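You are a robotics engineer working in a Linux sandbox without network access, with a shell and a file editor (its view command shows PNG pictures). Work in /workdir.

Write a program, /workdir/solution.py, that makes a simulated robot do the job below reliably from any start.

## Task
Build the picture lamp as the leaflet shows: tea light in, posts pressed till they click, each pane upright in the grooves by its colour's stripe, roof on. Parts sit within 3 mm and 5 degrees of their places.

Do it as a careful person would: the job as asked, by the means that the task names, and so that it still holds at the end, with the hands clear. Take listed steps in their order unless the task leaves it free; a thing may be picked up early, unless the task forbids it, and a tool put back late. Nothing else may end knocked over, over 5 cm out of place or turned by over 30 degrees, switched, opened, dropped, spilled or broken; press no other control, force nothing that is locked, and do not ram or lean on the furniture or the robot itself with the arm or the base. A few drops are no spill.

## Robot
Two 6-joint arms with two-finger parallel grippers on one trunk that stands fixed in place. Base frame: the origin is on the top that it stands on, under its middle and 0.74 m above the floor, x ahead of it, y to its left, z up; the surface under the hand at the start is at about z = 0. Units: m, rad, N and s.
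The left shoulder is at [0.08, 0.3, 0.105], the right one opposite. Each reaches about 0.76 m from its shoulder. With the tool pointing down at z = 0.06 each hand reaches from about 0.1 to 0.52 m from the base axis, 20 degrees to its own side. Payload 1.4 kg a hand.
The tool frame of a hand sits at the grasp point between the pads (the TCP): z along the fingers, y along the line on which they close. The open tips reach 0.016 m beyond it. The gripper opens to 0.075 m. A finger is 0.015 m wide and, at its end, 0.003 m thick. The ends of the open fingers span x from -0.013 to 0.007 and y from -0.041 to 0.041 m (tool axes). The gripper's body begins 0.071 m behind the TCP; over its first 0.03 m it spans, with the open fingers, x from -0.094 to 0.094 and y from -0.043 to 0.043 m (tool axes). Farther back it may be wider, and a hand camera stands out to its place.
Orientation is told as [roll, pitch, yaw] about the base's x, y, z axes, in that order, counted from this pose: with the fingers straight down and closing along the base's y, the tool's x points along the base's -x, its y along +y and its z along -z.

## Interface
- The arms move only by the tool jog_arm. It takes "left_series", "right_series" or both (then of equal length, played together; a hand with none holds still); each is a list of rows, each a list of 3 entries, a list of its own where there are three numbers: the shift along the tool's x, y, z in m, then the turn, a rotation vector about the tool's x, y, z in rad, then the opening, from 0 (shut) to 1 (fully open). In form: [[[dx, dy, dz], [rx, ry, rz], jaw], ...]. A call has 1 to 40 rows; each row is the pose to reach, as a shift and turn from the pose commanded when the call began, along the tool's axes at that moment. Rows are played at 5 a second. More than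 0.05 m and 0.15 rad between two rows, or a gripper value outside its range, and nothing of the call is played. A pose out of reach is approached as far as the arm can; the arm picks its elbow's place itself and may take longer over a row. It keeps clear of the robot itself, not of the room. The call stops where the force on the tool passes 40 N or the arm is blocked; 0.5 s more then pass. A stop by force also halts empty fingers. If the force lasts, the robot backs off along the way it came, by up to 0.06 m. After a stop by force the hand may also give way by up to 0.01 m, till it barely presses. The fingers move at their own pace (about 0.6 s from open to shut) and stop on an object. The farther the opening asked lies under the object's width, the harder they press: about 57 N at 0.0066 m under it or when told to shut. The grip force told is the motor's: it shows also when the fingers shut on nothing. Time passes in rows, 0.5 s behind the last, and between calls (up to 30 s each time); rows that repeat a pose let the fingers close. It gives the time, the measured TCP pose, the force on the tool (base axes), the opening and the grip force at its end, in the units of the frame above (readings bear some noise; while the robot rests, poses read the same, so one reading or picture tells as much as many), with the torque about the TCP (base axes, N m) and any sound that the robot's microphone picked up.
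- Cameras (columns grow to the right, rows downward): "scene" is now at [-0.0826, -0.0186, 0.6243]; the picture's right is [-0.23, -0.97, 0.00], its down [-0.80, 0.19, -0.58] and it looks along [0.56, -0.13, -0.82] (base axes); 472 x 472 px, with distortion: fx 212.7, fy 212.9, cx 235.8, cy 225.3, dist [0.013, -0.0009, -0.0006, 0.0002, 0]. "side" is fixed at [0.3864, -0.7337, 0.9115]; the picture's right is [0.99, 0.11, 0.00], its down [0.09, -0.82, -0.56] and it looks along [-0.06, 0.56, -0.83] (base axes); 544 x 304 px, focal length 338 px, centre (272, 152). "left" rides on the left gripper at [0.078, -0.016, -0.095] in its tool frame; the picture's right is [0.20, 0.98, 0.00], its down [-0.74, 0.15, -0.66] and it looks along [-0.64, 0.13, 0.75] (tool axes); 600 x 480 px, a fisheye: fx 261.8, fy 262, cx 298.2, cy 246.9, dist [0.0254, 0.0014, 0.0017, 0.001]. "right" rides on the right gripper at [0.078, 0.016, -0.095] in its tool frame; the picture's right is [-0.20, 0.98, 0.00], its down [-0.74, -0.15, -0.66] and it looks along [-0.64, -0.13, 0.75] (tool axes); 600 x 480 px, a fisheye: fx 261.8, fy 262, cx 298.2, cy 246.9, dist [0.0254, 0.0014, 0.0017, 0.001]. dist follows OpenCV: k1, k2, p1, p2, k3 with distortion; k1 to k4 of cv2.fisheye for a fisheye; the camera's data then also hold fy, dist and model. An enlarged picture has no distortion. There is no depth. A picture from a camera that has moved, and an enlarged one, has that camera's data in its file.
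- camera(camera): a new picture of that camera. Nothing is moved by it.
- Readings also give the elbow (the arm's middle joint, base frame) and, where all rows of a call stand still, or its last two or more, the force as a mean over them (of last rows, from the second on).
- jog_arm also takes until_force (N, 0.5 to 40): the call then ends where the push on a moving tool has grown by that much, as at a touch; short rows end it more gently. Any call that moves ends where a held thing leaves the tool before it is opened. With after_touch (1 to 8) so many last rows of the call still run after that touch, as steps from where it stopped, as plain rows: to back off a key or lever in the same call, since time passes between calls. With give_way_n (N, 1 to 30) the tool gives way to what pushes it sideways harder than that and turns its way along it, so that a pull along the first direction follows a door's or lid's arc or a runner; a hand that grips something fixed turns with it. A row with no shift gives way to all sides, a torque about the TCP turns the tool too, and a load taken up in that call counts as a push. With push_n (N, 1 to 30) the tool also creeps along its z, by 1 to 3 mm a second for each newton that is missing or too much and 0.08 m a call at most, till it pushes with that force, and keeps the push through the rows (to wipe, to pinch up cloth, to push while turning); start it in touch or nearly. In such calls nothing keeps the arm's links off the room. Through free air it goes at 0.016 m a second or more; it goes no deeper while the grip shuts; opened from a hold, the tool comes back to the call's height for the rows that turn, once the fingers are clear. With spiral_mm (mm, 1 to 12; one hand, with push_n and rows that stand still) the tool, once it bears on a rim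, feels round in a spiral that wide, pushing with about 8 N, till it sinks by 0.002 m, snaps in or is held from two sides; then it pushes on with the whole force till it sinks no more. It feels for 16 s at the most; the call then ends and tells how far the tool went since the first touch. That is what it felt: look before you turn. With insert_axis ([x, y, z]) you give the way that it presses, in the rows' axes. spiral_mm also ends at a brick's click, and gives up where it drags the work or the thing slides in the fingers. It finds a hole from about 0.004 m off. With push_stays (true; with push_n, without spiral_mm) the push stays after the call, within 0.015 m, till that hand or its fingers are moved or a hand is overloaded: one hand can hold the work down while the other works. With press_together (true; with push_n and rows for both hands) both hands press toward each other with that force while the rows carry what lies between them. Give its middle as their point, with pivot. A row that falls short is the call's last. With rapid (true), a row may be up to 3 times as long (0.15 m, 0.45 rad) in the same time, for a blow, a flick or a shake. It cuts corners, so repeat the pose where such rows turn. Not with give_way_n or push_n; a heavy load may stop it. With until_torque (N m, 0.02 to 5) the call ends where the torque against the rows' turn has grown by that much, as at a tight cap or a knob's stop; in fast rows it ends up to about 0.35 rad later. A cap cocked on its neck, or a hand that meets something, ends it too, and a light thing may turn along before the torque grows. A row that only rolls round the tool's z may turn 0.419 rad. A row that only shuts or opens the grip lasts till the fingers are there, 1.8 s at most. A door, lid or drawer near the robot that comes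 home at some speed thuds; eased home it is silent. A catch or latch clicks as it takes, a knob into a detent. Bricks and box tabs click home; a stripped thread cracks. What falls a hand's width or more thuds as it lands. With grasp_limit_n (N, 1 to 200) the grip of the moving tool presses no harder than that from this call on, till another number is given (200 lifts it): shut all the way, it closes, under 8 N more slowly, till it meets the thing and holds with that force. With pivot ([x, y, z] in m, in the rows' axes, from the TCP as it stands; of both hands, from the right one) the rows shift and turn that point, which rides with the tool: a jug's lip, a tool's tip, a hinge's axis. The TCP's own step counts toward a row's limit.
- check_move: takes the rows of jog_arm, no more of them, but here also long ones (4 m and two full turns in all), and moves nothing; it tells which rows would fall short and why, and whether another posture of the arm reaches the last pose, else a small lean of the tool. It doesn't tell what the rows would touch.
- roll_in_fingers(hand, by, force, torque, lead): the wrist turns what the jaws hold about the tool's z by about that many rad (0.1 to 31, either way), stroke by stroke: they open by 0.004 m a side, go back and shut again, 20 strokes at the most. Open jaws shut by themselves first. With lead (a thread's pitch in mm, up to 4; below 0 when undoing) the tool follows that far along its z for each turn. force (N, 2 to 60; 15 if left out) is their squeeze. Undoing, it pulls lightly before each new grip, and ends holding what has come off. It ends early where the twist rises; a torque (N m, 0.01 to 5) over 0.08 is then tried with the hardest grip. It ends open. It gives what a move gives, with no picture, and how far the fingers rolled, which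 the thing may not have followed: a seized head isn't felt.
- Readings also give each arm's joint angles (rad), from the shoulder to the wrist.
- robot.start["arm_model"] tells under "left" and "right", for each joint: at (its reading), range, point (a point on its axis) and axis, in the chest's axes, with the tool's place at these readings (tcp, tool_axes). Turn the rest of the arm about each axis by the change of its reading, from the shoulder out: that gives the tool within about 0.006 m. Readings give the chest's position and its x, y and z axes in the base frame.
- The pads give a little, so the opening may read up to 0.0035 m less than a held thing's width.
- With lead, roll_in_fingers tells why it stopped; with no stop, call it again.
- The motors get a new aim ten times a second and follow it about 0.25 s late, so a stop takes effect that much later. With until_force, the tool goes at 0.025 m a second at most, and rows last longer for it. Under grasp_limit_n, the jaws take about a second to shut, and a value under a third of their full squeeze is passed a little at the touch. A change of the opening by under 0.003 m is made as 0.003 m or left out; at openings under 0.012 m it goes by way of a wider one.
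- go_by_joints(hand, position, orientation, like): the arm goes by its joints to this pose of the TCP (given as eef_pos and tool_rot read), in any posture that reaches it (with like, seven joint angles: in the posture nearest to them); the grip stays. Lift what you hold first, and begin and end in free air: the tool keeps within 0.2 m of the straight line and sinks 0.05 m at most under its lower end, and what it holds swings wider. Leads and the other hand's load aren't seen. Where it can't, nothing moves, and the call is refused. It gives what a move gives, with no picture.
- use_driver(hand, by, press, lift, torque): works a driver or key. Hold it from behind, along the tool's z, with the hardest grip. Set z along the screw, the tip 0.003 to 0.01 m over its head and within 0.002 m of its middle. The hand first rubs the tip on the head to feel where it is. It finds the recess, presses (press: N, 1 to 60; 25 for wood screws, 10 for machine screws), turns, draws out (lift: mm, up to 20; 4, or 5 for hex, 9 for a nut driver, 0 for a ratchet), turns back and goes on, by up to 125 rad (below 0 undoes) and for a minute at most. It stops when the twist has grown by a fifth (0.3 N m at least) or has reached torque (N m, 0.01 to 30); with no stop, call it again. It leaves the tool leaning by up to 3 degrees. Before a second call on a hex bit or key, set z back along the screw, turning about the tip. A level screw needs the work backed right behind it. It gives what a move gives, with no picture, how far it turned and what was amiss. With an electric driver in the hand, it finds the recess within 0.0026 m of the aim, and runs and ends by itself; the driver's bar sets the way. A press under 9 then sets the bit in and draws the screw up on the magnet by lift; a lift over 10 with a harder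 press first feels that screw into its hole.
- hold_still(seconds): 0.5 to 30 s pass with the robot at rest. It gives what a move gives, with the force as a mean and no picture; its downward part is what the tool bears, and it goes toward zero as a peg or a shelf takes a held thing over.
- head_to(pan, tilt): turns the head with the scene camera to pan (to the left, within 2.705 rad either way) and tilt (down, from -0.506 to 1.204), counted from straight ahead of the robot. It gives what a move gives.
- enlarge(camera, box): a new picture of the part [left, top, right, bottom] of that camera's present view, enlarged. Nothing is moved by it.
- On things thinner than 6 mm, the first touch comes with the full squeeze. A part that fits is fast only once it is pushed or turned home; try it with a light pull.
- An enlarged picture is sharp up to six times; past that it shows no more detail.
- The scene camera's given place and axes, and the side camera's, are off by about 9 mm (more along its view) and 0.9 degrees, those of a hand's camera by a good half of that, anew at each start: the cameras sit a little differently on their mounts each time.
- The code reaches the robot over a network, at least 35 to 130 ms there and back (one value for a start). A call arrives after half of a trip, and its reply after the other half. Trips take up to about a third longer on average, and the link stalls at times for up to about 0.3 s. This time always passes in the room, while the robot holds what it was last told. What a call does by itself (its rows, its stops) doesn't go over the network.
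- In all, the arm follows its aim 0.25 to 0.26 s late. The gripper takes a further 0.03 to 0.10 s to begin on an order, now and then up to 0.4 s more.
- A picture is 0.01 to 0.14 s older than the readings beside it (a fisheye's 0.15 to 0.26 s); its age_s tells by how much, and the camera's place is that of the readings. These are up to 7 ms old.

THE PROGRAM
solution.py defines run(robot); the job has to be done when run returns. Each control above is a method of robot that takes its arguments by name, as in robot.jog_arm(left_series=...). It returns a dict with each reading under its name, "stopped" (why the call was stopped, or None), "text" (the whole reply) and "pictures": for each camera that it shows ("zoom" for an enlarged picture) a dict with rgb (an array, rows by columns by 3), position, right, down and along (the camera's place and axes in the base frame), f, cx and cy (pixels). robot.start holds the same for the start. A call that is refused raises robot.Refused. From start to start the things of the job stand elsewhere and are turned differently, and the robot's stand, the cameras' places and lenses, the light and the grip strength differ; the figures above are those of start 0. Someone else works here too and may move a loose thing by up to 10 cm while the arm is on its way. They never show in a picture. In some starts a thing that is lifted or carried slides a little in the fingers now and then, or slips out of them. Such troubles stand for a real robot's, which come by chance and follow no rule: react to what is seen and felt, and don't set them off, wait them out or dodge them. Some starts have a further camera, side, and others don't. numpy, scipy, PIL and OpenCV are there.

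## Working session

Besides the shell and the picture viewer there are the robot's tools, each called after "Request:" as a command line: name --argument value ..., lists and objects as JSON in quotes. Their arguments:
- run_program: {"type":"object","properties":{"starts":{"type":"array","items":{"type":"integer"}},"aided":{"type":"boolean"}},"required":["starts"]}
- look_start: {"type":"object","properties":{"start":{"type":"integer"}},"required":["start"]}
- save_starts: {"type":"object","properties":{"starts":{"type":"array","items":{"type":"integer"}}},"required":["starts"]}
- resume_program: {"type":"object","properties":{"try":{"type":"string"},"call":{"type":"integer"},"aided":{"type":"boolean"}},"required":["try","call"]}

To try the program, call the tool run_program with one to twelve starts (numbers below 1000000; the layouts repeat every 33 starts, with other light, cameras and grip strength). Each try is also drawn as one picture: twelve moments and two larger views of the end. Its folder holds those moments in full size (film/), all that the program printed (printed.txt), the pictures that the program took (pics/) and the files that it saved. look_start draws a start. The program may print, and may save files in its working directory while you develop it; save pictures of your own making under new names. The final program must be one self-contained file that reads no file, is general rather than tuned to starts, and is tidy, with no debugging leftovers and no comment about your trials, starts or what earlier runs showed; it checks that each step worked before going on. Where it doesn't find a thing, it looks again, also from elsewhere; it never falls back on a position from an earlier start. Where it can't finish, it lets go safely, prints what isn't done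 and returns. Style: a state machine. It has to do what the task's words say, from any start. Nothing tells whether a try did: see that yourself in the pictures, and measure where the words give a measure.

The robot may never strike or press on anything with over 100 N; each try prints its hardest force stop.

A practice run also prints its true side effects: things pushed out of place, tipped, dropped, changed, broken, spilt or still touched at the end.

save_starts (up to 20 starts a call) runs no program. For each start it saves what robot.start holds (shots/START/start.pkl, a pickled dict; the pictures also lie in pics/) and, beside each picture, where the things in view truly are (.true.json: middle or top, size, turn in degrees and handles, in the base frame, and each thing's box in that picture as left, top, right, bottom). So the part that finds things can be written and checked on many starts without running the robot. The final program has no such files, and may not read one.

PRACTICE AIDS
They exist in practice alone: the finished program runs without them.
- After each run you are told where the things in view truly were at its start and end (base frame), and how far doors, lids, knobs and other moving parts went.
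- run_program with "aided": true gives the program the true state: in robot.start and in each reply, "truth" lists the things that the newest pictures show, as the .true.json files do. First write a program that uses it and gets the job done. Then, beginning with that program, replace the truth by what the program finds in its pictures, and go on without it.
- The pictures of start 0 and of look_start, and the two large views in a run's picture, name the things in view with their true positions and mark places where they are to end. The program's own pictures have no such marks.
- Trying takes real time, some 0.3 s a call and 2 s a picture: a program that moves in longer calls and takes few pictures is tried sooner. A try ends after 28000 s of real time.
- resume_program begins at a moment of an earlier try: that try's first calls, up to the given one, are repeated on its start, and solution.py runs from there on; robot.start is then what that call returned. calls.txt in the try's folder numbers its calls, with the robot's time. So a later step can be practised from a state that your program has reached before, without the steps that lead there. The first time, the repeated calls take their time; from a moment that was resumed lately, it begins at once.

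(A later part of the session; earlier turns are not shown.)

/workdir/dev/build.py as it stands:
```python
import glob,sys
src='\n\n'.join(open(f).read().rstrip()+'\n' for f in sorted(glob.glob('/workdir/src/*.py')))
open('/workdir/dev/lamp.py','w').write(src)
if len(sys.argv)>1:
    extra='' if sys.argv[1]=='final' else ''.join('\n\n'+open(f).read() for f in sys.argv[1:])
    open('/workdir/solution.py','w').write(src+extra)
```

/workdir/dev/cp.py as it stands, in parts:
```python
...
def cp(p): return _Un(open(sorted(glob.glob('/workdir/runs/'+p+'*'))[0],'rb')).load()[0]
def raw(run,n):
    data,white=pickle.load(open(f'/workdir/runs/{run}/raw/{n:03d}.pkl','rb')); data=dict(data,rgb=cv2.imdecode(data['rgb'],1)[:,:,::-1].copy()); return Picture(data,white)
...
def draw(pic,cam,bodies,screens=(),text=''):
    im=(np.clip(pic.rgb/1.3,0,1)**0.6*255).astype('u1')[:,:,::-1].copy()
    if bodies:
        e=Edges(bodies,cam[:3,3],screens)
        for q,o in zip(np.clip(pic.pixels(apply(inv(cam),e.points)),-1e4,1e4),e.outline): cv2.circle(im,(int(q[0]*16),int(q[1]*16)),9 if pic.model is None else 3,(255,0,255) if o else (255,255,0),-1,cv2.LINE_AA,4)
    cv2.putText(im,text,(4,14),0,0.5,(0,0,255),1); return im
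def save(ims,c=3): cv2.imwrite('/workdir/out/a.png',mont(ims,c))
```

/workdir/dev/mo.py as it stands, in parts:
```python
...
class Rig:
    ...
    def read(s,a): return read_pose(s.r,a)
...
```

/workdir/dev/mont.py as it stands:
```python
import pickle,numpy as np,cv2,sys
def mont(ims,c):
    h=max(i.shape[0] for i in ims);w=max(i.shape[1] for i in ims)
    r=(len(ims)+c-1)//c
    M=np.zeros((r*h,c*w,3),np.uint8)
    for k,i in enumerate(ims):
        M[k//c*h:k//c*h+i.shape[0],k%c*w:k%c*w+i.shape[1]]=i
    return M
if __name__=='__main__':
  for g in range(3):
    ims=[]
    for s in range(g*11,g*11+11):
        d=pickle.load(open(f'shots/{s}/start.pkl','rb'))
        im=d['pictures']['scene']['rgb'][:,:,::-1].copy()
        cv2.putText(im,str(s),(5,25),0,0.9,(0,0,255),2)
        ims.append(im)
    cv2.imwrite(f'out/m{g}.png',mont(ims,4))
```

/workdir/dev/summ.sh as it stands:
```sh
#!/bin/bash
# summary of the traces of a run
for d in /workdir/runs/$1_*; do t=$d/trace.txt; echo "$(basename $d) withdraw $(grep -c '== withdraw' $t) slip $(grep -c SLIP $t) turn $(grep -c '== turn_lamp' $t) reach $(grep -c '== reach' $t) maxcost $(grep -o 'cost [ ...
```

Request:
resume_program --try "047_start268" --call 26

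```text
start 268: the program ran to its end; ended at 480 s after 285 calls; force stops 0; side effects: none; picture: runs/050_start268/film.png
truly, at the start (base frame, m): picture lamp base middle [0.478, -0.013, 0.013], turned 19.0 degrees; electric tea light middle [0.284, -0.081, 0.018], turned 170.0 degrees; red picture pane middle [0.236, -0.197, 0.054], turned -109.0 degrees; blue picture pane middle [0.158, -0.171, 0.054], turned -109.0 degrees; green picture pane middle [0.278, -0.211, 0.054], turned -109.0 degrees; yellow picture pane middle [0.198, -0.184, 0.054], turned -109.0 degrees; picture lamp roof middle [0.413, 0.2, 0.028], turned -177.0 degrees; corner post middle [0.243, 0.209, 0.06], turned -111.0 degrees; corner post middle [0.227, 0.167, 0.06], turned -111.0 degrees; corner post middle [0.211, 0.125, 0.06], turned -111.0 degrees; corner post middle [0.195, 0.082, 0.06], turned -111.0 degrees; pane holder middle [0.217, -0.191, 0.012], turned -109.0 degrees; post holder middle [0.219, 0.146, 0.015], turned -111.0 degrees; picture lamp leaflet middle [0.708, -0.009, 0.133], turned -96.0 degrees; snake plant middle [0.622, -0.668, 0.25], turned -76.0 degrees; mug middle [0.774, 0.543, 0.048], turned 44.0 degrees
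truly, at the end (base frame, m): picture lamp base middle [0.478, -0.013, 0.013], turned 19.0 degrees; electric tea light middle [0.368, -0.018, 0.019], turned 109.0 degrees; red picture pane middle [0.236, -0.197, 0.054], turned -109.0 degrees; blue picture pane middle [0.158, -0.171, 0.054], turned -109.0 degrees; green picture pane middle [0.278, -0.211, 0.054], turned -109.0 degrees; yellow picture pane middle [0.198, -0.184, 0.054], turned -109.0 degrees; picture lamp roof middle [0.413, 0.2, 0.028], turned -177.0 degrees; corner post middle [0.243, 0.209, 0.06], turned -111.0 degrees; corner post middle [0.227, 0.167, 0.06], turned -111.0 degrees; corner post middle [0.211, 0.125, 0.06], turned -111.0 degrees; corner post middle [0.195, 0.082, 0.06], turned -111.0 degrees
DEV c29 the right arm fell short: the held thing left the tool
DEV c43 the tea light is not seen in its place
DEV c87 the tea light cannot be found
DEV c131 the tea light cannot be found
DEV c175 the tea light cannot be found
DEV c219 the tea light cannot be found
DEV c263 the tea light cannot be found
DEV c307 the tea light cannot be found
Not done: tea light, post 1, post 2, post 3, post 4, red pane, blue pane, green pane, yellow pane, roof (the right arm fell short: the held thing left the tool; the tea light is not seen in its place; the tea light cannot be found).
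```

Request:
resume_program --try "047_start271" --call 25

```text
start 271: the program ran to its end; ended at 131 s after 77 calls; force stops 0; side effects: none; picture: runs/051_start271/film.png
truly, at the start (base frame, m): picture lamp base middle [0.378, -0.013, 0.013], turned -146.0 degrees; electric tea light middle [0.193, 0.053, 0.018], turned 103.0 degrees; red picture pane middle [0.19, -0.178, 0.054], turned -110.0 degrees; blue picture pane middle [0.114, -0.149, 0.054], turned -110.0 degrees; green picture pane middle [0.232, -0.193, 0.054], turned -110.0 degrees; yellow picture pane middle [0.153, -0.164, 0.054], turned -110.0 degrees; picture lamp roof middle [0.521, 0.163, 0.028], turned -90.0 degrees; corner post middle [0.556, 0.395, 0.06], turned -156.0 degrees; corner post middle [0.515, 0.376, 0.06], turned -156.0 degrees; corner post middle [0.474, 0.358, 0.06], turned -156.0 degrees; corner post middle [0.433, 0.339, 0.06], turned -156.0 degrees; pane holder middle [0.172, -0.171, 0.012], turned -110.0 degrees; snake plant middle [0.099, -0.568, 0.25], turned -118.0 degrees; post holder middle [0.495, 0.367, 0.015], turned -156.0 degrees; picture lamp leaflet middle [0.543, -0.154, 0.133], turned -139.0 degrees
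truly, at the end (base frame, m): picture lamp base middle [0.378, -0.013, 0.013], turned -146.0 degrees; electric tea light middle [0.379, -0.013, 0.037], turned 80.0 degrees; red picture pane middle [0.19, -0.178, 0.054], turned -110.0 degrees; blue picture pane middle [0.114, -0.149, 0.054], turned -110.0 degrees; green picture pane middle [0.232, -0.193, 0.054], turned -110.0 degrees; yellow picture pane middle [0.153, -0.164, 0.054], turned -110.0 degrees; picture lamp roof middle [0.521, 0.163, 0.028], turned -90.0 degrees; corner post middle [0.556, 0.395, 0.06], turned -156.0 degrees; corner post middle [0.515, 0.376, 0.06], turned -156.0 degrees; corner post middle [0.474, 0.358, 0.06], turned -156.0 degrees; corner post middle [0.433, 0.339, 0.06], turned -156.0 degrees; picture lamp leaflet middle [0.543, -0.154, 0.133], turned -139.0 degrees
DEV c28 the right arm fell short: the held thing left the tool
DEV c42 the tea light is not seen in its place
Not done: post 1, post 2, post 3, post 4, blue pane, green pane, yellow pane, red pane, roof ().
```

```bash
cd /workdir && grep -h DROP runs/049_*/trace.txt runs/050_*/trace.txt runs/051_*/trace.txt; cat dev/multi.py | head -30; ls runs/049_start265/raw | head -20; cat > /tmp/v.py <<'E'
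exec(open('/workdir/dev/cp.py').read())
ims=[]
for run in ('049_start265','050_start268'):
    for n in (1,7):
        p=raw(run,n); ims.append(draw(p,None,[],text=run+' %d'%n))
save(ims,2)
E
python3 /tmp/v.py
```

```text
   45 c026 DROP at [-3.8 25.  43.6]
   45 c027 DROP at [-64.8  26.2  51.4]
   45 c026 DROP at [-12.   89.2  63.6]
import cv2, numpy as np, sys
sys.path.insert(0,'/workdir/dev'); from mont import mont
ims=[]
for a in sys.argv[2:]:
    r,n=a.split(':'); n,*k=n.split('/'); im=cv2.imread('/workdir/runs/%s_start%s/fits/%03d.jpg'%(*r.split('_'),int(n)))
    ims+=[im[:,600*int(j):600*int(j)+600] for j in (k[0] if k else '0')]
if all(not i[482:].any() for i in ims): ims=[i[:480] for i in ims]
c=int(sys.argv[1]); ims+=[ims[0]*0]*(-len(ims)%c)
im=np.vstack([np.hstack(ims[i:i+c]) for i in range(0,len(ims),c)]); f=min(1,1500/im.shape[1])
cv2.imwrite('/workdir/out/a.png',cv2.resize(im,None,fx=f,fy=f,interpolation=cv2.INTER_AREA))
001.pkl
002.pkl
003.pkl
004.pkl
005.pkl
006.pkl
007.pkl
008.pkl
009.pkl
010.pkl
011.pkl
012.pkl
013.pkl
014.pkl
015.pkl
016.pkl
017.pkl
018.pkl
019.pkl
020.pkl
```

View /workdir/out/a.png

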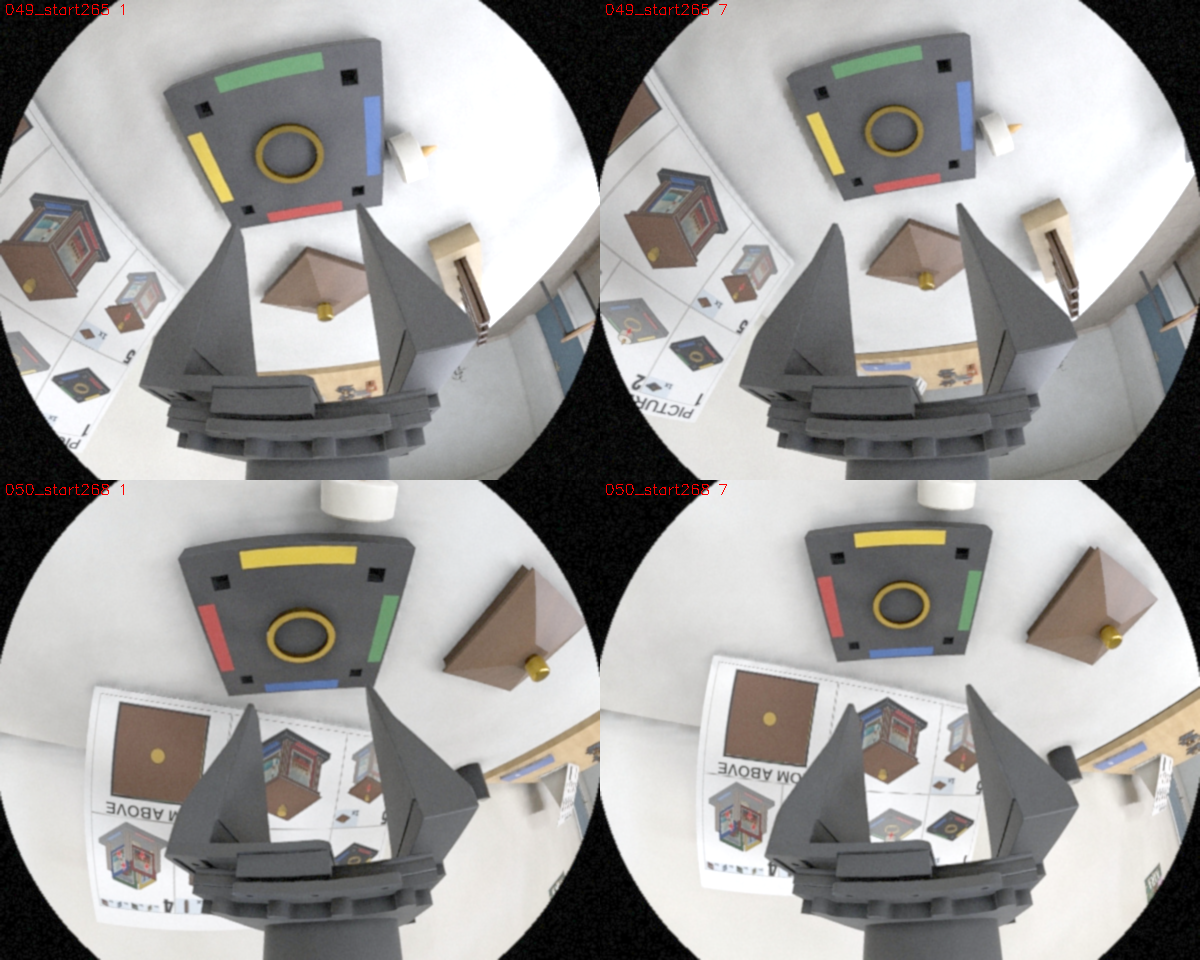

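```bash
cd /workdir && python3 dev/build.py dev/hook.py
```

```text
(no output)
```

Request:
run_program --starts '[276,277,278,279,280,281,282,283,284,285,286,287]'

```text
start 276: the program ran to its end; ended at 681 s after 639 calls; force stops 0; side effects: none; picture: runs/052_start276/film.png
truly, at the start (base frame, m): picture lamp base middle [0.341, 0.033, 0.013], turned 148.0 degrees; electric tea light middle [0.147, -0.039, 0.018], turned -37.0 degrees; red picture pane middle [0.462, -0.22, 0.054], turned -117.0 degrees; blue picture pane middle [0.39, -0.183, 0.054], turned -117.0 degrees; green picture pane middle [0.502, -0.24, 0.054], turned -117.0 degrees; yellow picture pane middle [0.427, -0.202, 0.054], turned -117.0 degrees; picture lamp roof middle [0.458, 0.303, 0.028], turned -85.0 degrees; corner post middle [0.242, 0.322, 0.06], turned -82.0 degrees; corner post middle [0.248, 0.277, 0.06], turned -82.0 degrees; corner post middle [0.254, 0.233, 0.06], turned -82.0 degrees; corner post middle [0.26, 0.188, 0.06], turned -82.0 degrees; pane holder middle [0.445, -0.211, 0.012], turned -117.0 degrees; post holder middle [0.251, 0.255, 0.015], turned -82.0 degrees; picture lamp leaflet middle [0.719, 0.128, 0.133], turned -97.0 degrees; snake plant middle [0.661, -0.556, 0.25], turned -75.0 degrees
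truly, at the end (base frame, m): picture lamp base middle [0.332, 0.033, 0.013], turned 169.0 degrees; electric tea light middle [0.332, 0.033, 0.037], turned 12.0 degrees; red picture pane middle [0.34, 0.08, 0.068], turned 170.0 degrees; blue picture pane middle [0.284, 0.042, 0.068], turned -101.0 degrees; green picture pane middle [0.323, -0.014, 0.068], turned 169.0 degrees; yellow picture pane middle [0.379, 0.025, 0.068], turned -101.0 degrees; picture lamp roof middle [0.331, 0.033, 0.138], turned -101.0 degrees; corner post middle [0.37, -0.023, 0.064], turned -101.0 degrees; corner post middle [0.388, 0.071, 0.064], turned -101.0 degrees; corner post middle [0.276, -0.005, 0.064], turned -100.0 degrees; corner post middle [0.294, 0.089, 0.064], turned -101.0 degrees
DEV c20 the tea light is not where it was
The lamp is built.

start 277: the program ran to its end; ended at 582 s after 595 calls; force stops 0; side effects: none; picture: runs/052_start277/film.png
truly, at the start (base frame, m): picture lamp base middle [0.356, 0.02, 0.013], turned 20.0 degrees; electric tea light middle [0.167, 0.082, 0.018], turned 46.0 degrees; red picture pane middle [0.239, -0.173, 0.054], turned -94.0 degrees; blue picture pane middle [0.158, -0.168, 0.054], turned -94.0 degrees; green picture pane middle [0.284, -0.177, 0.054], turned -94.0 degrees; yellow picture pane middle [0.2, -0.171, 0.054], turned -94.0 degrees; picture lamp roof middle [0.545, 0.153, 0.028], turned -29.0 degrees; corner post middle [0.46, 0.322, 0.06], turned -123.0 degrees; corner post middle [0.436, 0.284, 0.06], turned -123.0 degrees; corner post middle [0.411, 0.246, 0.06], turned -123.0 degrees; corner post middle [0.387, 0.209, 0.06], turned -123.0 degrees; post holder middle [0.423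, 0.265, 0.015], turned -123.0 degrees; pane holder middle [0.219, -0.172, 0.012], turned -94.0 degrees; snake plant middle [0.203, -0.608, 0.25], turned -110.0 degrees; picture lamp leaflet middle [0.603, -0.108, 0.133], turned -134.0 degrees
truly, at the end (base frame, m): picture lamp base middle [0.356, 0.02, 0.013], turned 20.0 degrees; electric tea light middle [0.356, 0.021, 0.037], turned 22.0 degrees; red picture pane middle [0.372, -0.025, 0.068], turned -160.0 degrees; blue picture pane middle [0.401, 0.037, 0.068], turned -70.0 degrees; green picture pane middle [0.339, 0.066, 0.068], turned -160.0 degrees; yellow picture pane middle [0.311, 0.004, 0.068], turned -70.0 degrees; picture lamp roof middle [0.356, 0.021, 0.138], turned -70.0 degrees; corner post middle [0.294, 0.049, 0.064], turned -160.0 degrees; corner post middle [0.384, 0.082, 0.064], turned -160.0 degrees; corner post middle [0.327, -0.041, 0.064], turned -160.0 degrees; corner post middle [0.417, -0.009, 0.064], turned -160.0 degrees; post holder middle [0.424, 0.265, 0.015], turned -123.0 degrees
The lamp is built.

start 278: the program ran to its end; ended at 639 s after 591 calls; force stops 0; side effects: none; picture: runs/052_start278/film.png
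truly, at the start (base frame, m): picture lamp base middle [0.383, -0.001, 0.013], turned 126.0 degrees; electric tea light middle [0.257, 0.15, 0.018], turned -98.0 degrees; red picture pane middle [0.204, -0.14, 0.054], turned -157.0 degrees; blue picture pane middle [0.172, -0.065, 0.054], turned -157.0 degrees; green picture pane middle [0.221, -0.181, 0.054], turned -157.0 degrees; yellow picture pane middle [0.188, -0.103, 0.054], turned -157.0 degrees; picture lamp roof middle [0.556, 0.185, 0.028], turned -69.0 degrees; corner post middle [0.496, 0.319, 0.06], turned -167.0 degrees; corner post middle [0.453, 0.309, 0.06], turned -167.0 degrees; corner post middle [0.409, 0.298, 0.06], turned -167.0 degrees; corner post middle [0.365, 0.288, 0.06], turned -167.0 degrees; post holder middle [0.431, 0.303, 0.015], turned -167.0 degrees; snake plant middle [0.102, -0.557, 0.25], turned -119.0 degrees; pane holder middle [0.196, -0.122, 0.012], turned -157.0 degrees; picture lamp leaflet middle [0.506, -0.179, 0.133], turned -139.0 degrees
truly, at the end (base frame, m): picture lamp base middle [0.377, -0.004, 0.013], turned 106.0 degrees; electric tea light middle [0.377, -0.005, 0.037], turned -126.0 degrees; red picture pane middle [0.423, 0.008, 0.068], turned -75.0 degrees; blue picture pane middle [0.364, 0.041, 0.068], turned -164.0 degrees; green picture pane middle [0.33, -0.017, 0.068], turned -74.0 degrees; yellow picture pane middle [0.391, -0.051, 0.068], turned -164.0 degrees; picture lamp roof middle [0.378, -0.005, 0.138], turned -165.0 degrees; corner post middle [0.436, -0.038, 0.064], turned 106.0 degrees; corner post middle [0.344, -0.064, 0.064], turned 106.0 degrees; corner post middle [0.41, 0.055, 0.064], turned 106.0 degrees; corner post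 middle [0.318, 0.029, 0.064], turned 106.0 degrees; picture lamp leaflet middle [0.506, -0.179, 0.133], turned -139.0 degrees; post holder middle [0.432, 0.304, 0.015], turned -167.0 degrees
The lamp is built.

start 279: the program ran to its end; ended at 577 s after 553 calls; force stops 0; side effects: none; picture: runs/052_start279/film.png
truly, at the start (base frame, m): picture lamp base middle [0.392, 0.05, 0.013], turned 32.0 degrees; electric tea light middle [0.275, 0.153, 0.018], turned -109.0 degrees; red picture pane middle [0.221, -0.138, 0.054], turned -161.0 degrees; blue picture pane middle [0.194, -0.061, 0.054], turned -161.0 degrees; green picture pane middle [0.236, -0.18, 0.054], turned -161.0 degrees; yellow picture pane middle [0.208, -0.101, 0.054], turned -161.0 degrees; picture lamp roof middle [0.617, 0.206, 0.028], turned 120.0 degrees; corner post middle [0.525, 0.297, 0.06], turned -161.0 degrees; corner post middle [0.482, 0.282, 0.06], turned -161.0 degrees; corner post middle [0.44, 0.267, 0.06], turned -161.0 degrees; corner post middle [0.397, 0.252, 0.06], turned -161.0 degrees; post holder middle [0.461, 0.274, 0.015], turned -161.0 degrees; pane holder middle [0.215, -0.119, 0.012], turned -161.0 degrees; picture lamp leaflet middle [0.631, -0.082, 0.133], turned -142.0 degrees; snake plant middle [0.091, -0.568, 0.25], turned -122.0 degrees
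truly, at the end (base frame, m): picture lamp base middle [0.392, 0.05, 0.013], turned 32.0 degrees; electric tea light middle [0.393, 0.05, 0.037], turned -117.0 degrees; red picture pane middle [0.418, 0.01, 0.068], turned -148.0 degrees; blue picture pane middle [0.433, 0.075, 0.068], turned 121.0 degrees; green picture pane middle [0.367, 0.091, 0.068], turned -148.0 degrees; yellow picture pane middle [0.351, 0.025, 0.068], turned 121.0 degrees; picture lamp roof middle [0.393, 0.05, 0.138], turned 31.0 degrees; corner post middle [0.458, 0.034, 0.064], turned 122.0 degrees; corner post middle [0.376, -0.016, 0.064], turned 122.0 degrees; corner post middle [0.408, 0.116, 0.064], turned 122.0 degrees; corner post middle [0.326, 0.066, 0.064], turned 122.0 degrees
The lamp is built.

start 280: the program ran to its end; ended at 719 s after 633 calls; force stops 0; side effects: none; picture: runs/052_start280/film.png
truly, at the start (base frame, m): picture lamp base middle [0.252, -0.229, 0.013], turned -160.0 degrees; electric tea light middle [0.324, -0.403, 0.018], turned -40.0 degrees; red picture pane middle [0.344, -0.552, 0.054], turned -102.0 degrees; blue picture pane middle [0.264, -0.536, 0.054], turned -102.0 degrees; green picture pane middle [0.388, -0.562, 0.054], turned -102.0 degrees; yellow picture pane middle [0.305, -0.544, 0.054], turned -102.0 degrees; picture lamp roof middle [0.505, -0.001, 0.028], turned -79.0 degrees; corner post middle [0.276, 0.11, 0.06], turned -108.0 degrees; corner post middle [0.261, 0.068, 0.06], turned -108.0 degrees; corner post middle [0.247, 0.025, 0.06], turned -108.0 degrees; corner post middle [0.233, -0.018, 0.06], turned -108.0 degrees; picture lamp leaflet middle [0.644, -0.309, 0.133], turned -85.0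 degrees; pane holder middle [0.325, -0.548, 0.012], turned -102.0 degrees; post holder middle [0.254, 0.046, 0.015], turned -108.0 degrees; mug middle [0.714, 0.378, 0.048], turned 53.0 degrees
truly, at the end (base frame, m): picture lamp base middle [0.241, -0.232, 0.013], turned -138.0 degrees; electric tea light middle [0.24, -0.231, 0.037], turned 24.0 degrees; red picture pane middle [0.208, -0.196, 0.068], turned 42.0 degrees; blue picture pane middle [0.205, -0.264, 0.068], turned -48.0 degrees; green picture pane middle [0.273, -0.267, 0.068], turned 42.0 degrees; yellow picture pane middle [0.276, -0.199, 0.068], turned -48.0 degrees; picture lamp roof middle [0.242, -0.232, 0.138], turned -48.0 degrees; corner post middle [0.309, -0.235, 0.064], turned -137.0 degrees; corner post middle [0.245, -0.164, 0.064], turned -136.0 degrees; corner post middle [0.237, -0.299, 0.064], turned -138.0 degrees; corner post middle [0.173, -0.228, 0.064], turned -139.0 degrees
DEV c460 the pane holder is not where it was
The lamp is built.

start 281: the program ran to its end; ended at 642 s after 570 calls; force stops 0; side effects: none; picture: runs/052_start281/film.png
truly, at the start (base frame, m): picture lamp base middle [0.451, -0.15, 0.013], turned -169.0 degrees; electric tea light middle [0.187, -0.153, 0.018], turned 92.0 degrees; red picture pane middle [0.424, -0.363, 0.054], turned -88.0 degrees; blue picture pane middle [0.343, -0.366, 0.054], turned -88.0 degrees; green picture pane middle [0.469, -0.361, 0.054], turned -88.0 degrees; yellow picture pane middle [0.385, -0.364, 0.054], turned -88.0 degrees; picture lamp roof middle [0.436, 0.167, 0.028], turned 142.0 degrees; corner post middle [0.249, 0.211, 0.06], turned -105.0 degrees; corner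 post middle [0.237, 0.167, 0.06], turned -105.0 degrees; corner post middle [0.226, 0.124, 0.06], turned -105.0 degrees; corner post middle [0.214, 0.08, 0.06], turned -105.0 degrees; pane holder middle [0.405, -0.364, 0.012], turned -88.0 degrees; post holder middle [0.232, 0.145, 0.015], turned -105.0 degrees; mug middle [0.676, 0.566, 0.048], turned 54.0 degrees; picture lamp leaflet middle [0.706, 0.02, 0.133], turned -86.0 degrees
truly, at the end (base frame, m): picture lamp base middle [0.45, -0.156, 0.013], turned -169.0 degrees; electric tea light middle [0.449, -0.157, 0.037], turned 72.0 degrees; red picture pane middle [0.441, -0.11, 0.068], turned 11.0 degrees; blue picture pane middle [0.402, -0.165, 0.068], turned 101.0 degrees; green picture pane middle [0.46, -0.204, 0.068], turned 11.0 degrees; yellow picture pane middle [0.497, -0.148, 0.068], turned 101.0 degrees; picture lamp roof middle [0.451, -0.156, 0.138], turned 101.0 degrees; corner post middle [0.412, -0.213, 0.064], turned -170.0 degrees; corner post middle [0.488, -0.1, 0.064], turned -169.0 degrees; corner post middle [0.506, -0.194, 0.064], turned -170.0 degrees; corner post middle [0.394, -0.119, 0.064], turned -169.0 degrees
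The lamp is built.

start 282: the program ran to its end; ended at 738 s after 696 calls; force stops 0; side effects: none; picture: runs/052_start282/film.png
truly, at the start (base frame, m): picture lamp base middle [0.22, -0.166, 0.013], turned 70.0 degrees; electric tea light middle [0.296, -0.326, 0.018], turned 23.0 degrees; red picture pane middle [0.472, -0.385, 0.054], turned -51.0 degrees; blue picture pane middle [0.409, -0.437, 0.054], turned -51.0 degrees; green picture pane middle [0.506, -0.357, 0.054], turned -51.0 degrees; yellow picture pane middle [0.441, -0.41, 0.054], turned -51.0 degrees; picture lamp roof middle [0.361, 0.049, 0.028], turned 24.0 degrees; corner post middle [0.162, 0.125, 0.06], turned -84.0 degrees; corner post middle [0.167, 0.08, 0.06], turned -84.0 degrees; corner post middle [0.171, 0.035, 0.06], turned -84.0 degrees; corner post middle [0.175, -0.01, 0.06], turned -84.0 degrees; mug middle [0.683, 0.468, 0.048], turned 54.0 degrees; pane holder middle [0.456, -0.398, 0.012], turned -51.0 degrees; post holder middle [0.169, 0.057, 0.015], turned -84.0 degrees
truly, at the end (base frame, m): picture lamp base middle [0.22, -0.167, 0.013], turned 93.0 degrees; electric tea light middle [0.219, -0.167, 0.037], turned 84.0 degrees; red picture pane middle [0.268, -0.165, 0.068], turned 93.0 degrees; blue picture pane middle [0.217, -0.119, 0.068], turned 3.0 degrees; green picture pane middle [0.172, -0.169, 0.068], turned 93.0 degrees; yellow picture pane middle [0.223, -0.215, 0.068], turned 4.0 degrees; picture lamp roof middle [0.221, -0.167, 0.138], turned 3.0 degrees; corner post middle [0.271, -0.212, 0.064], turned -174.0 degrees; corner post middle [0.17, -0.122, 0.064], turned -88.0 degrees; corner post middle [0.265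, -0.116, 0.064], turned 2.0 degrees; corner post middle [0.175, -0.218, 0.064], turned -88.0 degrees
The lamp is built.

start 283: the program ran to its end; ended at 614 s after 569 calls; force stops 0; side effects: none; picture: runs/052_start283/film.png
truly, at the start (base frame, m): picture lamp base middle [0.373, -0.097, 0.013], turned -102.0 degrees; electric tea light middle [0.113, -0.125, 0.018], turned 173.0 degrees; red picture pane middle [0.439, -0.311, 0.054], turned -95.0 degrees; blue picture pane middle [0.358, -0.304, 0.054], turned -95.0 degrees; green picture pane middle [0.484, -0.315, 0.054], turned -95.0 degrees; yellow picture pane middle [0.4, -0.308, 0.054], turned -95.0 degrees; picture lamp roof middle [0.401, 0.187, 0.028], turned 177.0 degrees; corner post middle [0.189, 0.101, 0.06], turned -93.0 degrees; corner post middle [0.187, 0.056, 0.06], turned -93.0 degrees; corner post middle [0.185, 0.011, 0.06], turned -93.0 degrees; corner post middle [0.182, -0.034, 0.06], turned -93.0 degrees; pane holder middle [0.42, -0.31, 0.012], turned -95.0 degrees; picture lamp leaflet middle [0.649, -0.22, 0.133], turned -89.0 degrees; post holder middle [0.186, 0.034, 0.015], turned -93.0 degrees; mug middle [0.746, 0.449, 0.048], turned 44.0 degrees
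truly, at the end (base frame, m): picture lamp base middle [0.373, -0.097, 0.013], turned -102.0 degrees; electric tea light middle [0.374, -0.096, 0.037], turned 145.0 degrees; red picture pane middle [0.326, -0.086, 0.068], turned -103.0 degrees; blue picture pane middle [0.363, -0.143, 0.068], turned 168.0 degrees; green picture pane middle [0.42, -0.107, 0.068], turned -103.0 degrees; yellow picture pane middle [0.384, -0.049, 0.068], turned 167.0 degrees; picture lamp roof middle [0.373, -0.097, 0.138], turned 168.0 degrees; corner post middle [0.43, -0.06, 0.064], turned 169.0 degrees; corner post middle [0.336, -0.039, 0.064], turned -100.0 degrees; corner post middle [0.41, -0.154, 0.064], turned 170.0 degrees; corner post middle [0.316, -0.133, 0.064], turned 167.0 degrees; pane holder middle [0.42, -0.31, 0.012], turned -95.0 degrees
The lamp is built.

start 284: the program ran to its end; ended at 575 s after 570 calls; force stops 0; side effects: none; picture: runs/052_start284/film.png
truly, at the start (base frame, m): picture lamp base middle [0.318, 0.239, 0.013], turned -118.0 degrees; electric tea light middle [0.164, 0.132, 0.018], turned -164.0 degrees; red picture pane middle [0.262, 0.0, 0.054], turned -100.0 degrees; blue picture pane middle [0.182, 0.014, 0.054], turned -100.0 degrees; green picture pane middle [0.306, -0.008, 0.054], turned -100.0 degrees; yellow picture pane middle [0.223, 0.007, 0.054], turned -100.0 degrees; picture lamp roof middle [0.396, 0.506, 0.028], turned 123.0 degrees; corner post middle [0.167, 0.565, 0.06], turned -63.0 degrees; corner post middle [0.187, 0.525, 0.06], turned -63.0 degrees; corner post middle [0.207, 0.484, 0.06], turned -63.0 degrees; corner post middle [0.227, 0.444, 0.06], turned -63.0 degrees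; picture lamp leaflet middle [0.592, 0.311, 0.133], turned -94.0 degrees; snake plant middle [0.587, -0.324, 0.25], turned -75.0 degrees; pane holder middle [0.243, 0.003, 0.012], turned -100.0 degrees; post holder middle [0.197, 0.505, 0.015], turned -63.0 degrees
truly, at the end (base frame, m): picture lamp base middle [0.314, 0.239, 0.013], turned -138.0 degrees; red picture pane middle [0.282, 0.276, 0.068], turned 42.0 degrees; blue picture pane middle [0.278, 0.207, 0.068], turned -48.0 degrees; green picture pane middle [0.346, 0.204, 0.068], turned 41.0 degrees; yellow picture pane middle [0.349, 0.271, 0.068], turned -48.0 degrees; picture lamp roof middle [0.314, 0.239, 0.138], turned 41.0 degrees; corner post middle [0.246, 0.243, 0.064], turned -139.0 degrees; corner post middle [0.318, 0.307, 0.064], turned -139.0 degrees; corner post middle [0.309, 0.171, 0.064], turned -139.0 degrees; corner post middle [0.381, 0.235, 0.064], turned -139.0 degrees; picture lamp leaflet middle [0.592, 0.311, 0.133], turned -94.0 degrees
The lamp is built.

start 285: the program ran to its end; ended at 671 s after 630 calls; force stops 0; side effects: none; picture: runs/052_start285/film.png
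truly, at the start (base frame, m): picture lamp base middle [0.375, -0.004, 0.013], turned -34.0 degrees; electric tea light middle [0.232, 0.084, 0.018], turned 83.0 degrees; red picture pane middle [0.177, -0.035, 0.054], turned -138.0 degrees; blue picture pane middle [0.123, 0.026, 0.054], turned -138.0 degrees; green picture pane middle [0.206, -0.068, 0.054], turned -138.0 degrees; yellow picture pane middle [0.151, -0.005, 0.054], turned -138.0 degrees; picture lamp roof middle [0.608, 0.162, 0.028], turned -1.0 degrees; corner post middle [0.444, 0.245, 0.06], turned -136.0 degrees; corner post middle [0.412, 0.213, 0.06], turned -136.0 degrees; corner post middle [0.38, 0.182, 0.06], turned -136.0 degrees; corner post middle [0.348, 0.15, 0.06], turned -136.0 degrees; post holder middle [0.396, 0.198, 0.015], turned -136.0 degrees; picture lamp leaflet middle [0.577, -0.17, 0.133], turned -137.0 degrees; pane holder middle [0.164, -0.02, 0.012], turned -138.0 degrees; snake plant middle [0.115, -0.587, 0.25], turned -117.0 degrees
truly, at the end (base frame, m): picture lamp base middle [0.375, -0.004, 0.013], turned -34.0 degrees; electric tea light middle [0.375, -0.004, 0.037], turned 90.0 degrees; red picture pane middle [0.348, -0.044, 0.068], turned -34.0 degrees; blue picture pane middle [0.415, -0.03, 0.068], turned -124.0 degrees; green picture pane middle [0.402, 0.036, 0.068], turned -34.0 degrees; yellow picture pane middle [0.335, 0.024, 0.068], turned -124.0 degrees; picture lamp roof middle [0.374, -0.004, 0.138], turned -34.0 degrees; corner post middle [0.362, 0.063, 0.064], turned -124.0 degrees; corner post middle [0.308, -0.016, 0.064], turned -124.0 degrees; corner post middle [0.441, 0.009, 0.064], turned -124.0 degrees; corner post middle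 [0.387, -0.07, 0.064], turned -124.0 degrees
DEV c430 the pane holder is not where it was
DEV c567 the roof is not where it was
The lamp is built.

start 286: the program ran to its end; ended at 1324 s after 1348 calls; force stops 8, the hardest at 45 N; side effects: none; picture: runs/052_start286/film.png
truly, at the start (base frame, m): picture lamp base middle [0.472, -0.022, 0.013], turned 2.0 degrees; electric tea light middle [0.172, -0.019, 0.018], turned -116.0 degrees; red picture pane middle [0.425, -0.265, 0.054], turned -120.0 degrees; blue picture pane middle [0.355, -0.225, 0.054], turned -120.0 degrees; green picture pane middle [0.464, -0.287, 0.054], turned -120.0 degrees; yellow picture pane middle [0.391, -0.246, 0.054], turned -120.0 degrees; picture lamp roof middle [0.431, 0.323, 0.028], turned 42.0 degrees; corner post middle [0.253, 0.289, 0.06], turned -118.0 degrees; corner post middle [0.232, 0.249, 0.06], turned -118.0 degrees; corner post middle [0.211, 0.21, 0.06], turned -118.0 degrees; corner post middle [0.189, 0.17, 0.06], turned -118.0 degrees; pane holder middle [0.408, -0.255, 0.012], turned -120.0 degrees; post holder middle [0.221, 0.23, 0.015], turned -118.0 degrees; picture lamp leaflet middle [0.695, 0.094, 0.133], turned -79.0 degrees
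truly, at the end (base frame, m): picture lamp base middle [0.473, -0.022, 0.013], turned 2.0 degrees; electric tea light middle [0.472, -0.022, 0.037], turned -141.0 degrees; red picture pane middle [0.425, -0.265, 0.054], turned -120.0 degrees; blue picture pane middle [0.355, -0.225, 0.054], turned -120.0 degrees; green picture pane middle [0.464, -0.287, 0.054], turned -120.0 degrees; yellow picture pane middle [0.391, -0.246, 0.054], turned -120.0 degrees; picture lamp roof middle [0.431, 0.323, 0.028], turned 42.0 degrees; corner post middle [0.285, 0.318, 0.008], turned -121.0 degrees; corner post middle [0.519, 0.028, 0.064], turned -178.0 degrees; corner post middle [0.423, 0.024, 0.064], turned -178.0 degrees; corner post middle [0.523, -0.068, 0.064], turned -177.0 degrees; pane holder middle [0.408, -0.255, 0.012], turned -120.0 degrees
DEV c475 the post 3 does not go in
DEV c739 the post 3 does not go in
DEV c816 the post holder is not where it was
DEV c1270 the post 3 does not go in
DEV c1290 the post 3 is not seen in the fingers
DEV c1306 the post 3 is not seen in the fingers
DEV c1322 the post 3 is not seen in the fingers
DEV c1338 the post 3 is not seen in the fingers
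Not done: post 3, blue pane, green pane, yellow pane, red pane, roof (the post 3 does not go in; the post holder is not where it was; the post 3 is not seen in the fingers).

start 287: the program ran to its end; ended at 532 s after 537 calls; force stops 0; side effects: none; picture: runs/052_start287/film.png
truly, at the start (base frame, m): picture lamp base middle [0.266, 0.26, 0.013], turned -150.0 degrees; electric tea light middle [0.117, 0.166, 0.018], turned 84.0 degrees; red picture pane middle [0.371, 0.031, 0.054], turned -81.0 degrees; blue picture pane middle [0.291, 0.019, 0.054], turned -81.0 degrees; green picture pane middle [0.416, 0.037, 0.054], turned -81.0 degrees; yellow picture pane middle [0.332, 0.025, 0.054], turned -81.0 degrees; picture lamp roof middle [0.341, 0.501, 0.028], turned 170.0 degrees; corner post middle [0.129, 0.561, 0.06], turned -72.0 degrees; corner post middle [0.143, 0.518, 0.06], turned -72.0 degrees; corner post middle [0.157, 0.476, 0.06], turned -72.0 degrees; corner post middle [0.171, 0.433, 0.06], turned -72.0 degrees; picture lamp leaflet middle [0.565, 0.185, 0.133], turned -94.0 degrees; snake plant middle [0.567, -0.363, 0.25], turned -73.0 degrees; pane holder middle [0.352, 0.028, 0.012], turned -81.0 degrees; post holder middle [0.15, 0.497, 0.015], turned -72.0 degrees
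truly, at the end (base frame, m): picture lamp base middle [0.266, 0.26, 0.013], turned -150.0 degrees; electric tea light middle [0.265, 0.26, 0.037], turned 106.0 degrees; red picture pane middle [0.242, 0.301, 0.068], turned 30.0 degrees; blue picture pane middle [0.224, 0.236, 0.068], turned -60.0 degrees; green picture pane middle [0.29, 0.218, 0.068], turned 30.0 degrees; yellow picture pane middle [0.307, 0.283, 0.068], turned -60.0 degrees; picture lamp roof middle [0.266, 0.259, 0.138], turned 120.0 degrees; corner post middle [0.283, 0.325, 0.064], turned -150.0 degrees; corner post middle [0.248, 0.194, 0.064], turned 119.0 degrees; corner post middle [0.2, 0.277, 0.064], turned -61.0 degrees; corner post middle [0.331, 0.242, 0.064], turned -61.0 degrees; picture lamp leaflet middle [0.565, 0.185, 0.133], turned -94.0 degrees
The lamp is built.
```

```bash
cd /workdir && dev/summ.sh 052 2 | cut -c1-200; grep -n '== reach' runs/052_start286/trace.txt; awk '{c=substr($2,2)+0} c>=205 && c<=330' runs/052_start286/trace.txt | grep -v '   fit\|   kf' | cut -c1-200 | head -90
```

```text
052_start276 withdraw 1 slip 0 turn 2 reach 11 maxcost 0.43 c020('the tea light is not where it was') 
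052_start277 withdraw 1 slip 1 turn 0 reach 10 maxcost 0.42 
052_start278 withdraw 0 slip 2 turn 2 reach 10 maxcost 0.42 
052_start279 withdraw 0 slip 0 turn 0 reach 10 maxcost 0.74 
052_start280 withdraw 1 slip 3 turn 2 reach 11 maxcost 0.61 c460('the pane holder is not where it was') 
052_start281 withdraw 0 slip 3 turn 2 reach 10 maxcost 0.60 
052_start282 withdraw 3 slip 9 turn 1 reach 10 maxcost 0.47 
052_start283 withdraw 0 slip 1 turn 0 reach 10 maxcost 0.56 
052_start284 withdraw 0 slip 0 turn 1 reach 10 maxcost 0.40 
052_start285 withdraw 0 slip 0 turn 0 reach 13 maxcost 1.13 c430('the pane holder is not where it was') c567('the roof is not where it was') 
052_start286 withdraw 25 slip 56 turn 0 reach 5 maxcost 0.56 c475('the post 3 does not go in') c739('the post 3 does not go in') 
052_start287 withdraw 0 slip 0 turn 0 reach 10 maxcost 0.38 
17:   26 c015 == reach tea light right tilt 20 z 26 cost 0.25
92:   82 c081 == reach post 1 right tilt 44 z 94 cost 0.53
151:  137 c132 == reach post 4 right tilt 30 z 94 cost 0.16
226:  198 c198 == reach post 2 right tilt 30 z 94 cost 0.23
294:  262 c256 == reach post 3 left tilt 37 z 94 cost 0.56
  210 c206    jog right 1 {'grasp_limit_n': 200} F [-3.3, -7.4, 0.0] open 0.0151 {}
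  212 c208 == carry
  216 c212 watch [-2.   2.1 53.4] rot [-1.2  0.   1.4] F [3.7 3.7 2.2] lag [ 1.3 -1.6  1.9] inhand [  1.0  -1.3   0.1 |  0.4  0.1 -0.8] open 15.1
  216 c212 == line_up
  220 c216 watch [-0.9 -1.6 17.8] rot [-0.7 -0.1  0. ] F [4.7 4.3 2.3] lag [ 0.9 -0.4  1.1] inhand [  1.0  -1.2   0.1 |  0.4  0.1 -0.7] open 15.1
  223 c220 watch [ 0.5 -0.4 13. ] rot [-0.2  0.  -0.4] F [2.3 2.8 1.5] lag [-1.1 -0.1 -0. ] inhand [  1.0  -1.2   0.1 |  0.4  0.1 -0.6] open 15.1
  225 c224 watch [ 0.4 -0.5 12.1] rot [-0.2  0.  -0.3] F [3.4 3.8 1.8] lag [-1.1  0.5 -0.3] inhand [  1.0  -1.2   0.1 |  0.4  0.1 -0.6] open 15.1
  228 c228 watch [-0.3  0.6 11. ] rot [ 0.4 -0.2  0.1] F [4.5 6.5 2.5] lag [0.1 0.3 1. ] inhand [  1.0  -1.1   0.1 |  0.3  0.1 -0.7] open 15.1
  228 c228 == enter
  230 c232 watch [-0.3  0.4  6.6] rot [ 0.4 -0.1  0.1] F [-1.4 -0.7 -1.5] lag [-0.1  0.1  1. ] inhand [  1.0  -1.1   0.1 |  0.3  0.1 -0.7] open 15.1
  236 c238 watch [0.1 0.4 5.9] rot [ 0.7 -0.1  0.1] F [1.4 1.9 1.5] lag [ 0.1 -0.3 -1.3] inhand [  1.0  -1.0   0.1 |  0.2  0.1 -0.7] open 15.1
  240 c243 watch [0.2 0.4 4.5] rot [ 0.7 -0.   0.1] F [ 0.7 -0.2  0.9] lag [-0.   0.8 -1.8] inhand [  1.0  -1.0   0.1 |  0.2  0.1 -0.7] open 15.1
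  240 c243 == lower
  243 c247 watch [0.2 0.4 1.5] rot [ 0.7 -0.   0.2] F [2.2 1.1 1.6] lag [ 0.1  0.6 -1.7] inhand [  1.0  -1.0   0.1 |  0.2  0.1 -0.8] open 15.1
  243 c247 == press_home
  248 c250    jog right 3 {} F [-2.3, 0.1, 14.5] open 0.0151 {'heard': 'snap'}
  250 c251 == release
  251 c252    jog right 1 {'grasp_limit_n': 200} F [1.6, 1.1, 1.5] open 0.0361 {}
  253 c253 == choose
  253 c253 == take_bearings
  262 c256 == choose
  262 c256 == reach post 3 left tilt 37 z 94 cost 0.56
  272 c261 part post holder 0 0.77 [  0.7  -0.1   0.7 | -0.2  0.3  1.1]
  272 c261 == grasp
  275 c262    jog left 7 {'until_force': 22} F [0.7, -1.3, 1.4] open 0.0361 {}
  276 c263    jog left 1 {'grasp_limit_n': 200} F [-0.6, 0.1, 0.5] open 0.0154 {}
  278 c265 == carry
  284 c269 watch [-5.8  0.2 49.4] rot [-0.2  1.7  1.6] F [-5.9 -5.8 -3.4] lag [ 2.9 -1.  -0.1] inhand [  1.1  -0.0   0.6 | -0.7  0.2 -1.2] open 15.1
  284 c269 == line_up
  288 c273 watch [-1.9 -2.5 14.6] rot [-0.4  0.9  0.5] F [4.5 5.1 1.9] lag [1.5 0.2 3.6] inhand [  1.1   0.1   0.6 | -0.9  0.2 -1.4] open 15.1
  292 c277 SLIP [ -0.0  -0.1  -1.3 |  0.0  3.5  0.3] 0.78 
  292 c277 watch [-6.6 -0.6 11.1] rot [ 0.   3.6 -0.5] F [-0.6 -0.9 -2.1] lag [-0.   0.   0.3] inhand [  6.4   0.3  -2.1 | -0.9  3.7 -1.1] open 15.1
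  294 c281 watch [-0.4  2.1 11.3] rot [ 0.7  0.2 -0.6] F [4.4 4.8 2.6] lag [-0.5 -0.6  0.5] inhand [  6.4   0.7  -2.1 | -1.1  3.7 -0.8] open 15.1
  297 c285 watch [-0.1  0.8 11.2] rot [ 0.3 -0.1 -0.3] F [5.1 6.4 1.4] lag [-0.3 -0.3  0.8] inhand [  6.4   0.8  -2.1 | -1.0  3.7 -0.6] open 15.1
  299 c289 watch [ 0.5  1.  15.5] rot [ 0.4 -0.5 -0.3] F [-3.4 -5.4 -0.3] lag [-0.  -0.3 -2.7] inhand [  6.4   0.8  -2.1 | -1.0  3.7 -0.6] open 15.1
  301 c293 watch [-0.9 -1.8 11.5] rot [-0.5 -0.2 -0.2] F [3.4 3.7 1.4] lag [0.4 1.3 0.2] inhand [  6.4   0.3  -2.1 | -0.6  3.7 -0.7] open 15.1
  304 c297 watch [-1.7 -0.  11.2] rot [-0.   0.   0.1] F [3.7 4.2 1.3] lag [0.3 1.  0.6] inhand [  6.4   0.7  -2.1 | -0.8  3.7 -0.5] open 15.1
  304 c297 == enter
  308 c303 watch [-0.8  1.   9.4] rot [0.1 0.  0.1] F [2.7 4.2 6.9] lag [-0.3 -0.2 -3.2] inhand [  6.4   0.7  -2.2 | -0.9  3.7 -0.5] open 15.1
  312 c308 watch [-0.6  1.3  9.5] rot [ 0.4 -0.1  0.7] F [0.4 2.9 7.9] lag [ 0.6 -0.7 -5.4] inhand [  6.5   1.1  -2.2 | -1.2  3.7 -0.6] open 15.1
  316 c314 watch [2.  0.7 9.7] rot [-0.  -0.8  0.8] F [-0.2  1.7 10.7] lag [-0.6 -0.6 -8.6] inhand [  6.2   0.6  -2.4 | -1.1  3.7 -1.0] open 15.1
  316 c314 == withdraw
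  319 c318 watch [ 3.5  0.9 18.5] rot [-0.  -0.8  0.6] F [-3.9 -3.9 -2.8] lag [-1.5 -0.5 -0.8] inhand [  6.3   0.6  -2.8 | -1.1  3.8 -0.9] open 15.1
  319 c318 == line_up
  322 c322 watch [ 0.4 -2.1 12.3] rot [-0.6 -0.1  0.1] F [2.2 2.1 1.2] lag [-0.5  0.7 -0.1] inhand [  6.4   0.5  -2.7 | -0.8  3.8 -0.7] open 15.1
  324 c326 watch [ 0.1 -2.2 11.4] rot [-0.7 -0.1 -0.1] F [ 0.   0.3 -0.6] lag [0.4 0.3 0.4] inhand [  6.4   0.4  -2.7 | -0.6  3.8 -0.7] open 15.1
  326 c330 watch [-0.7 -1.4 10. ] rot [-0.4  0.1  0.1] F [4.9 6.  1. ] lag [-0.4  0.9  1.6] inhand [  6.5   0.5  -2.7 | -0.8  3.8 -0.7] open 15.1
```

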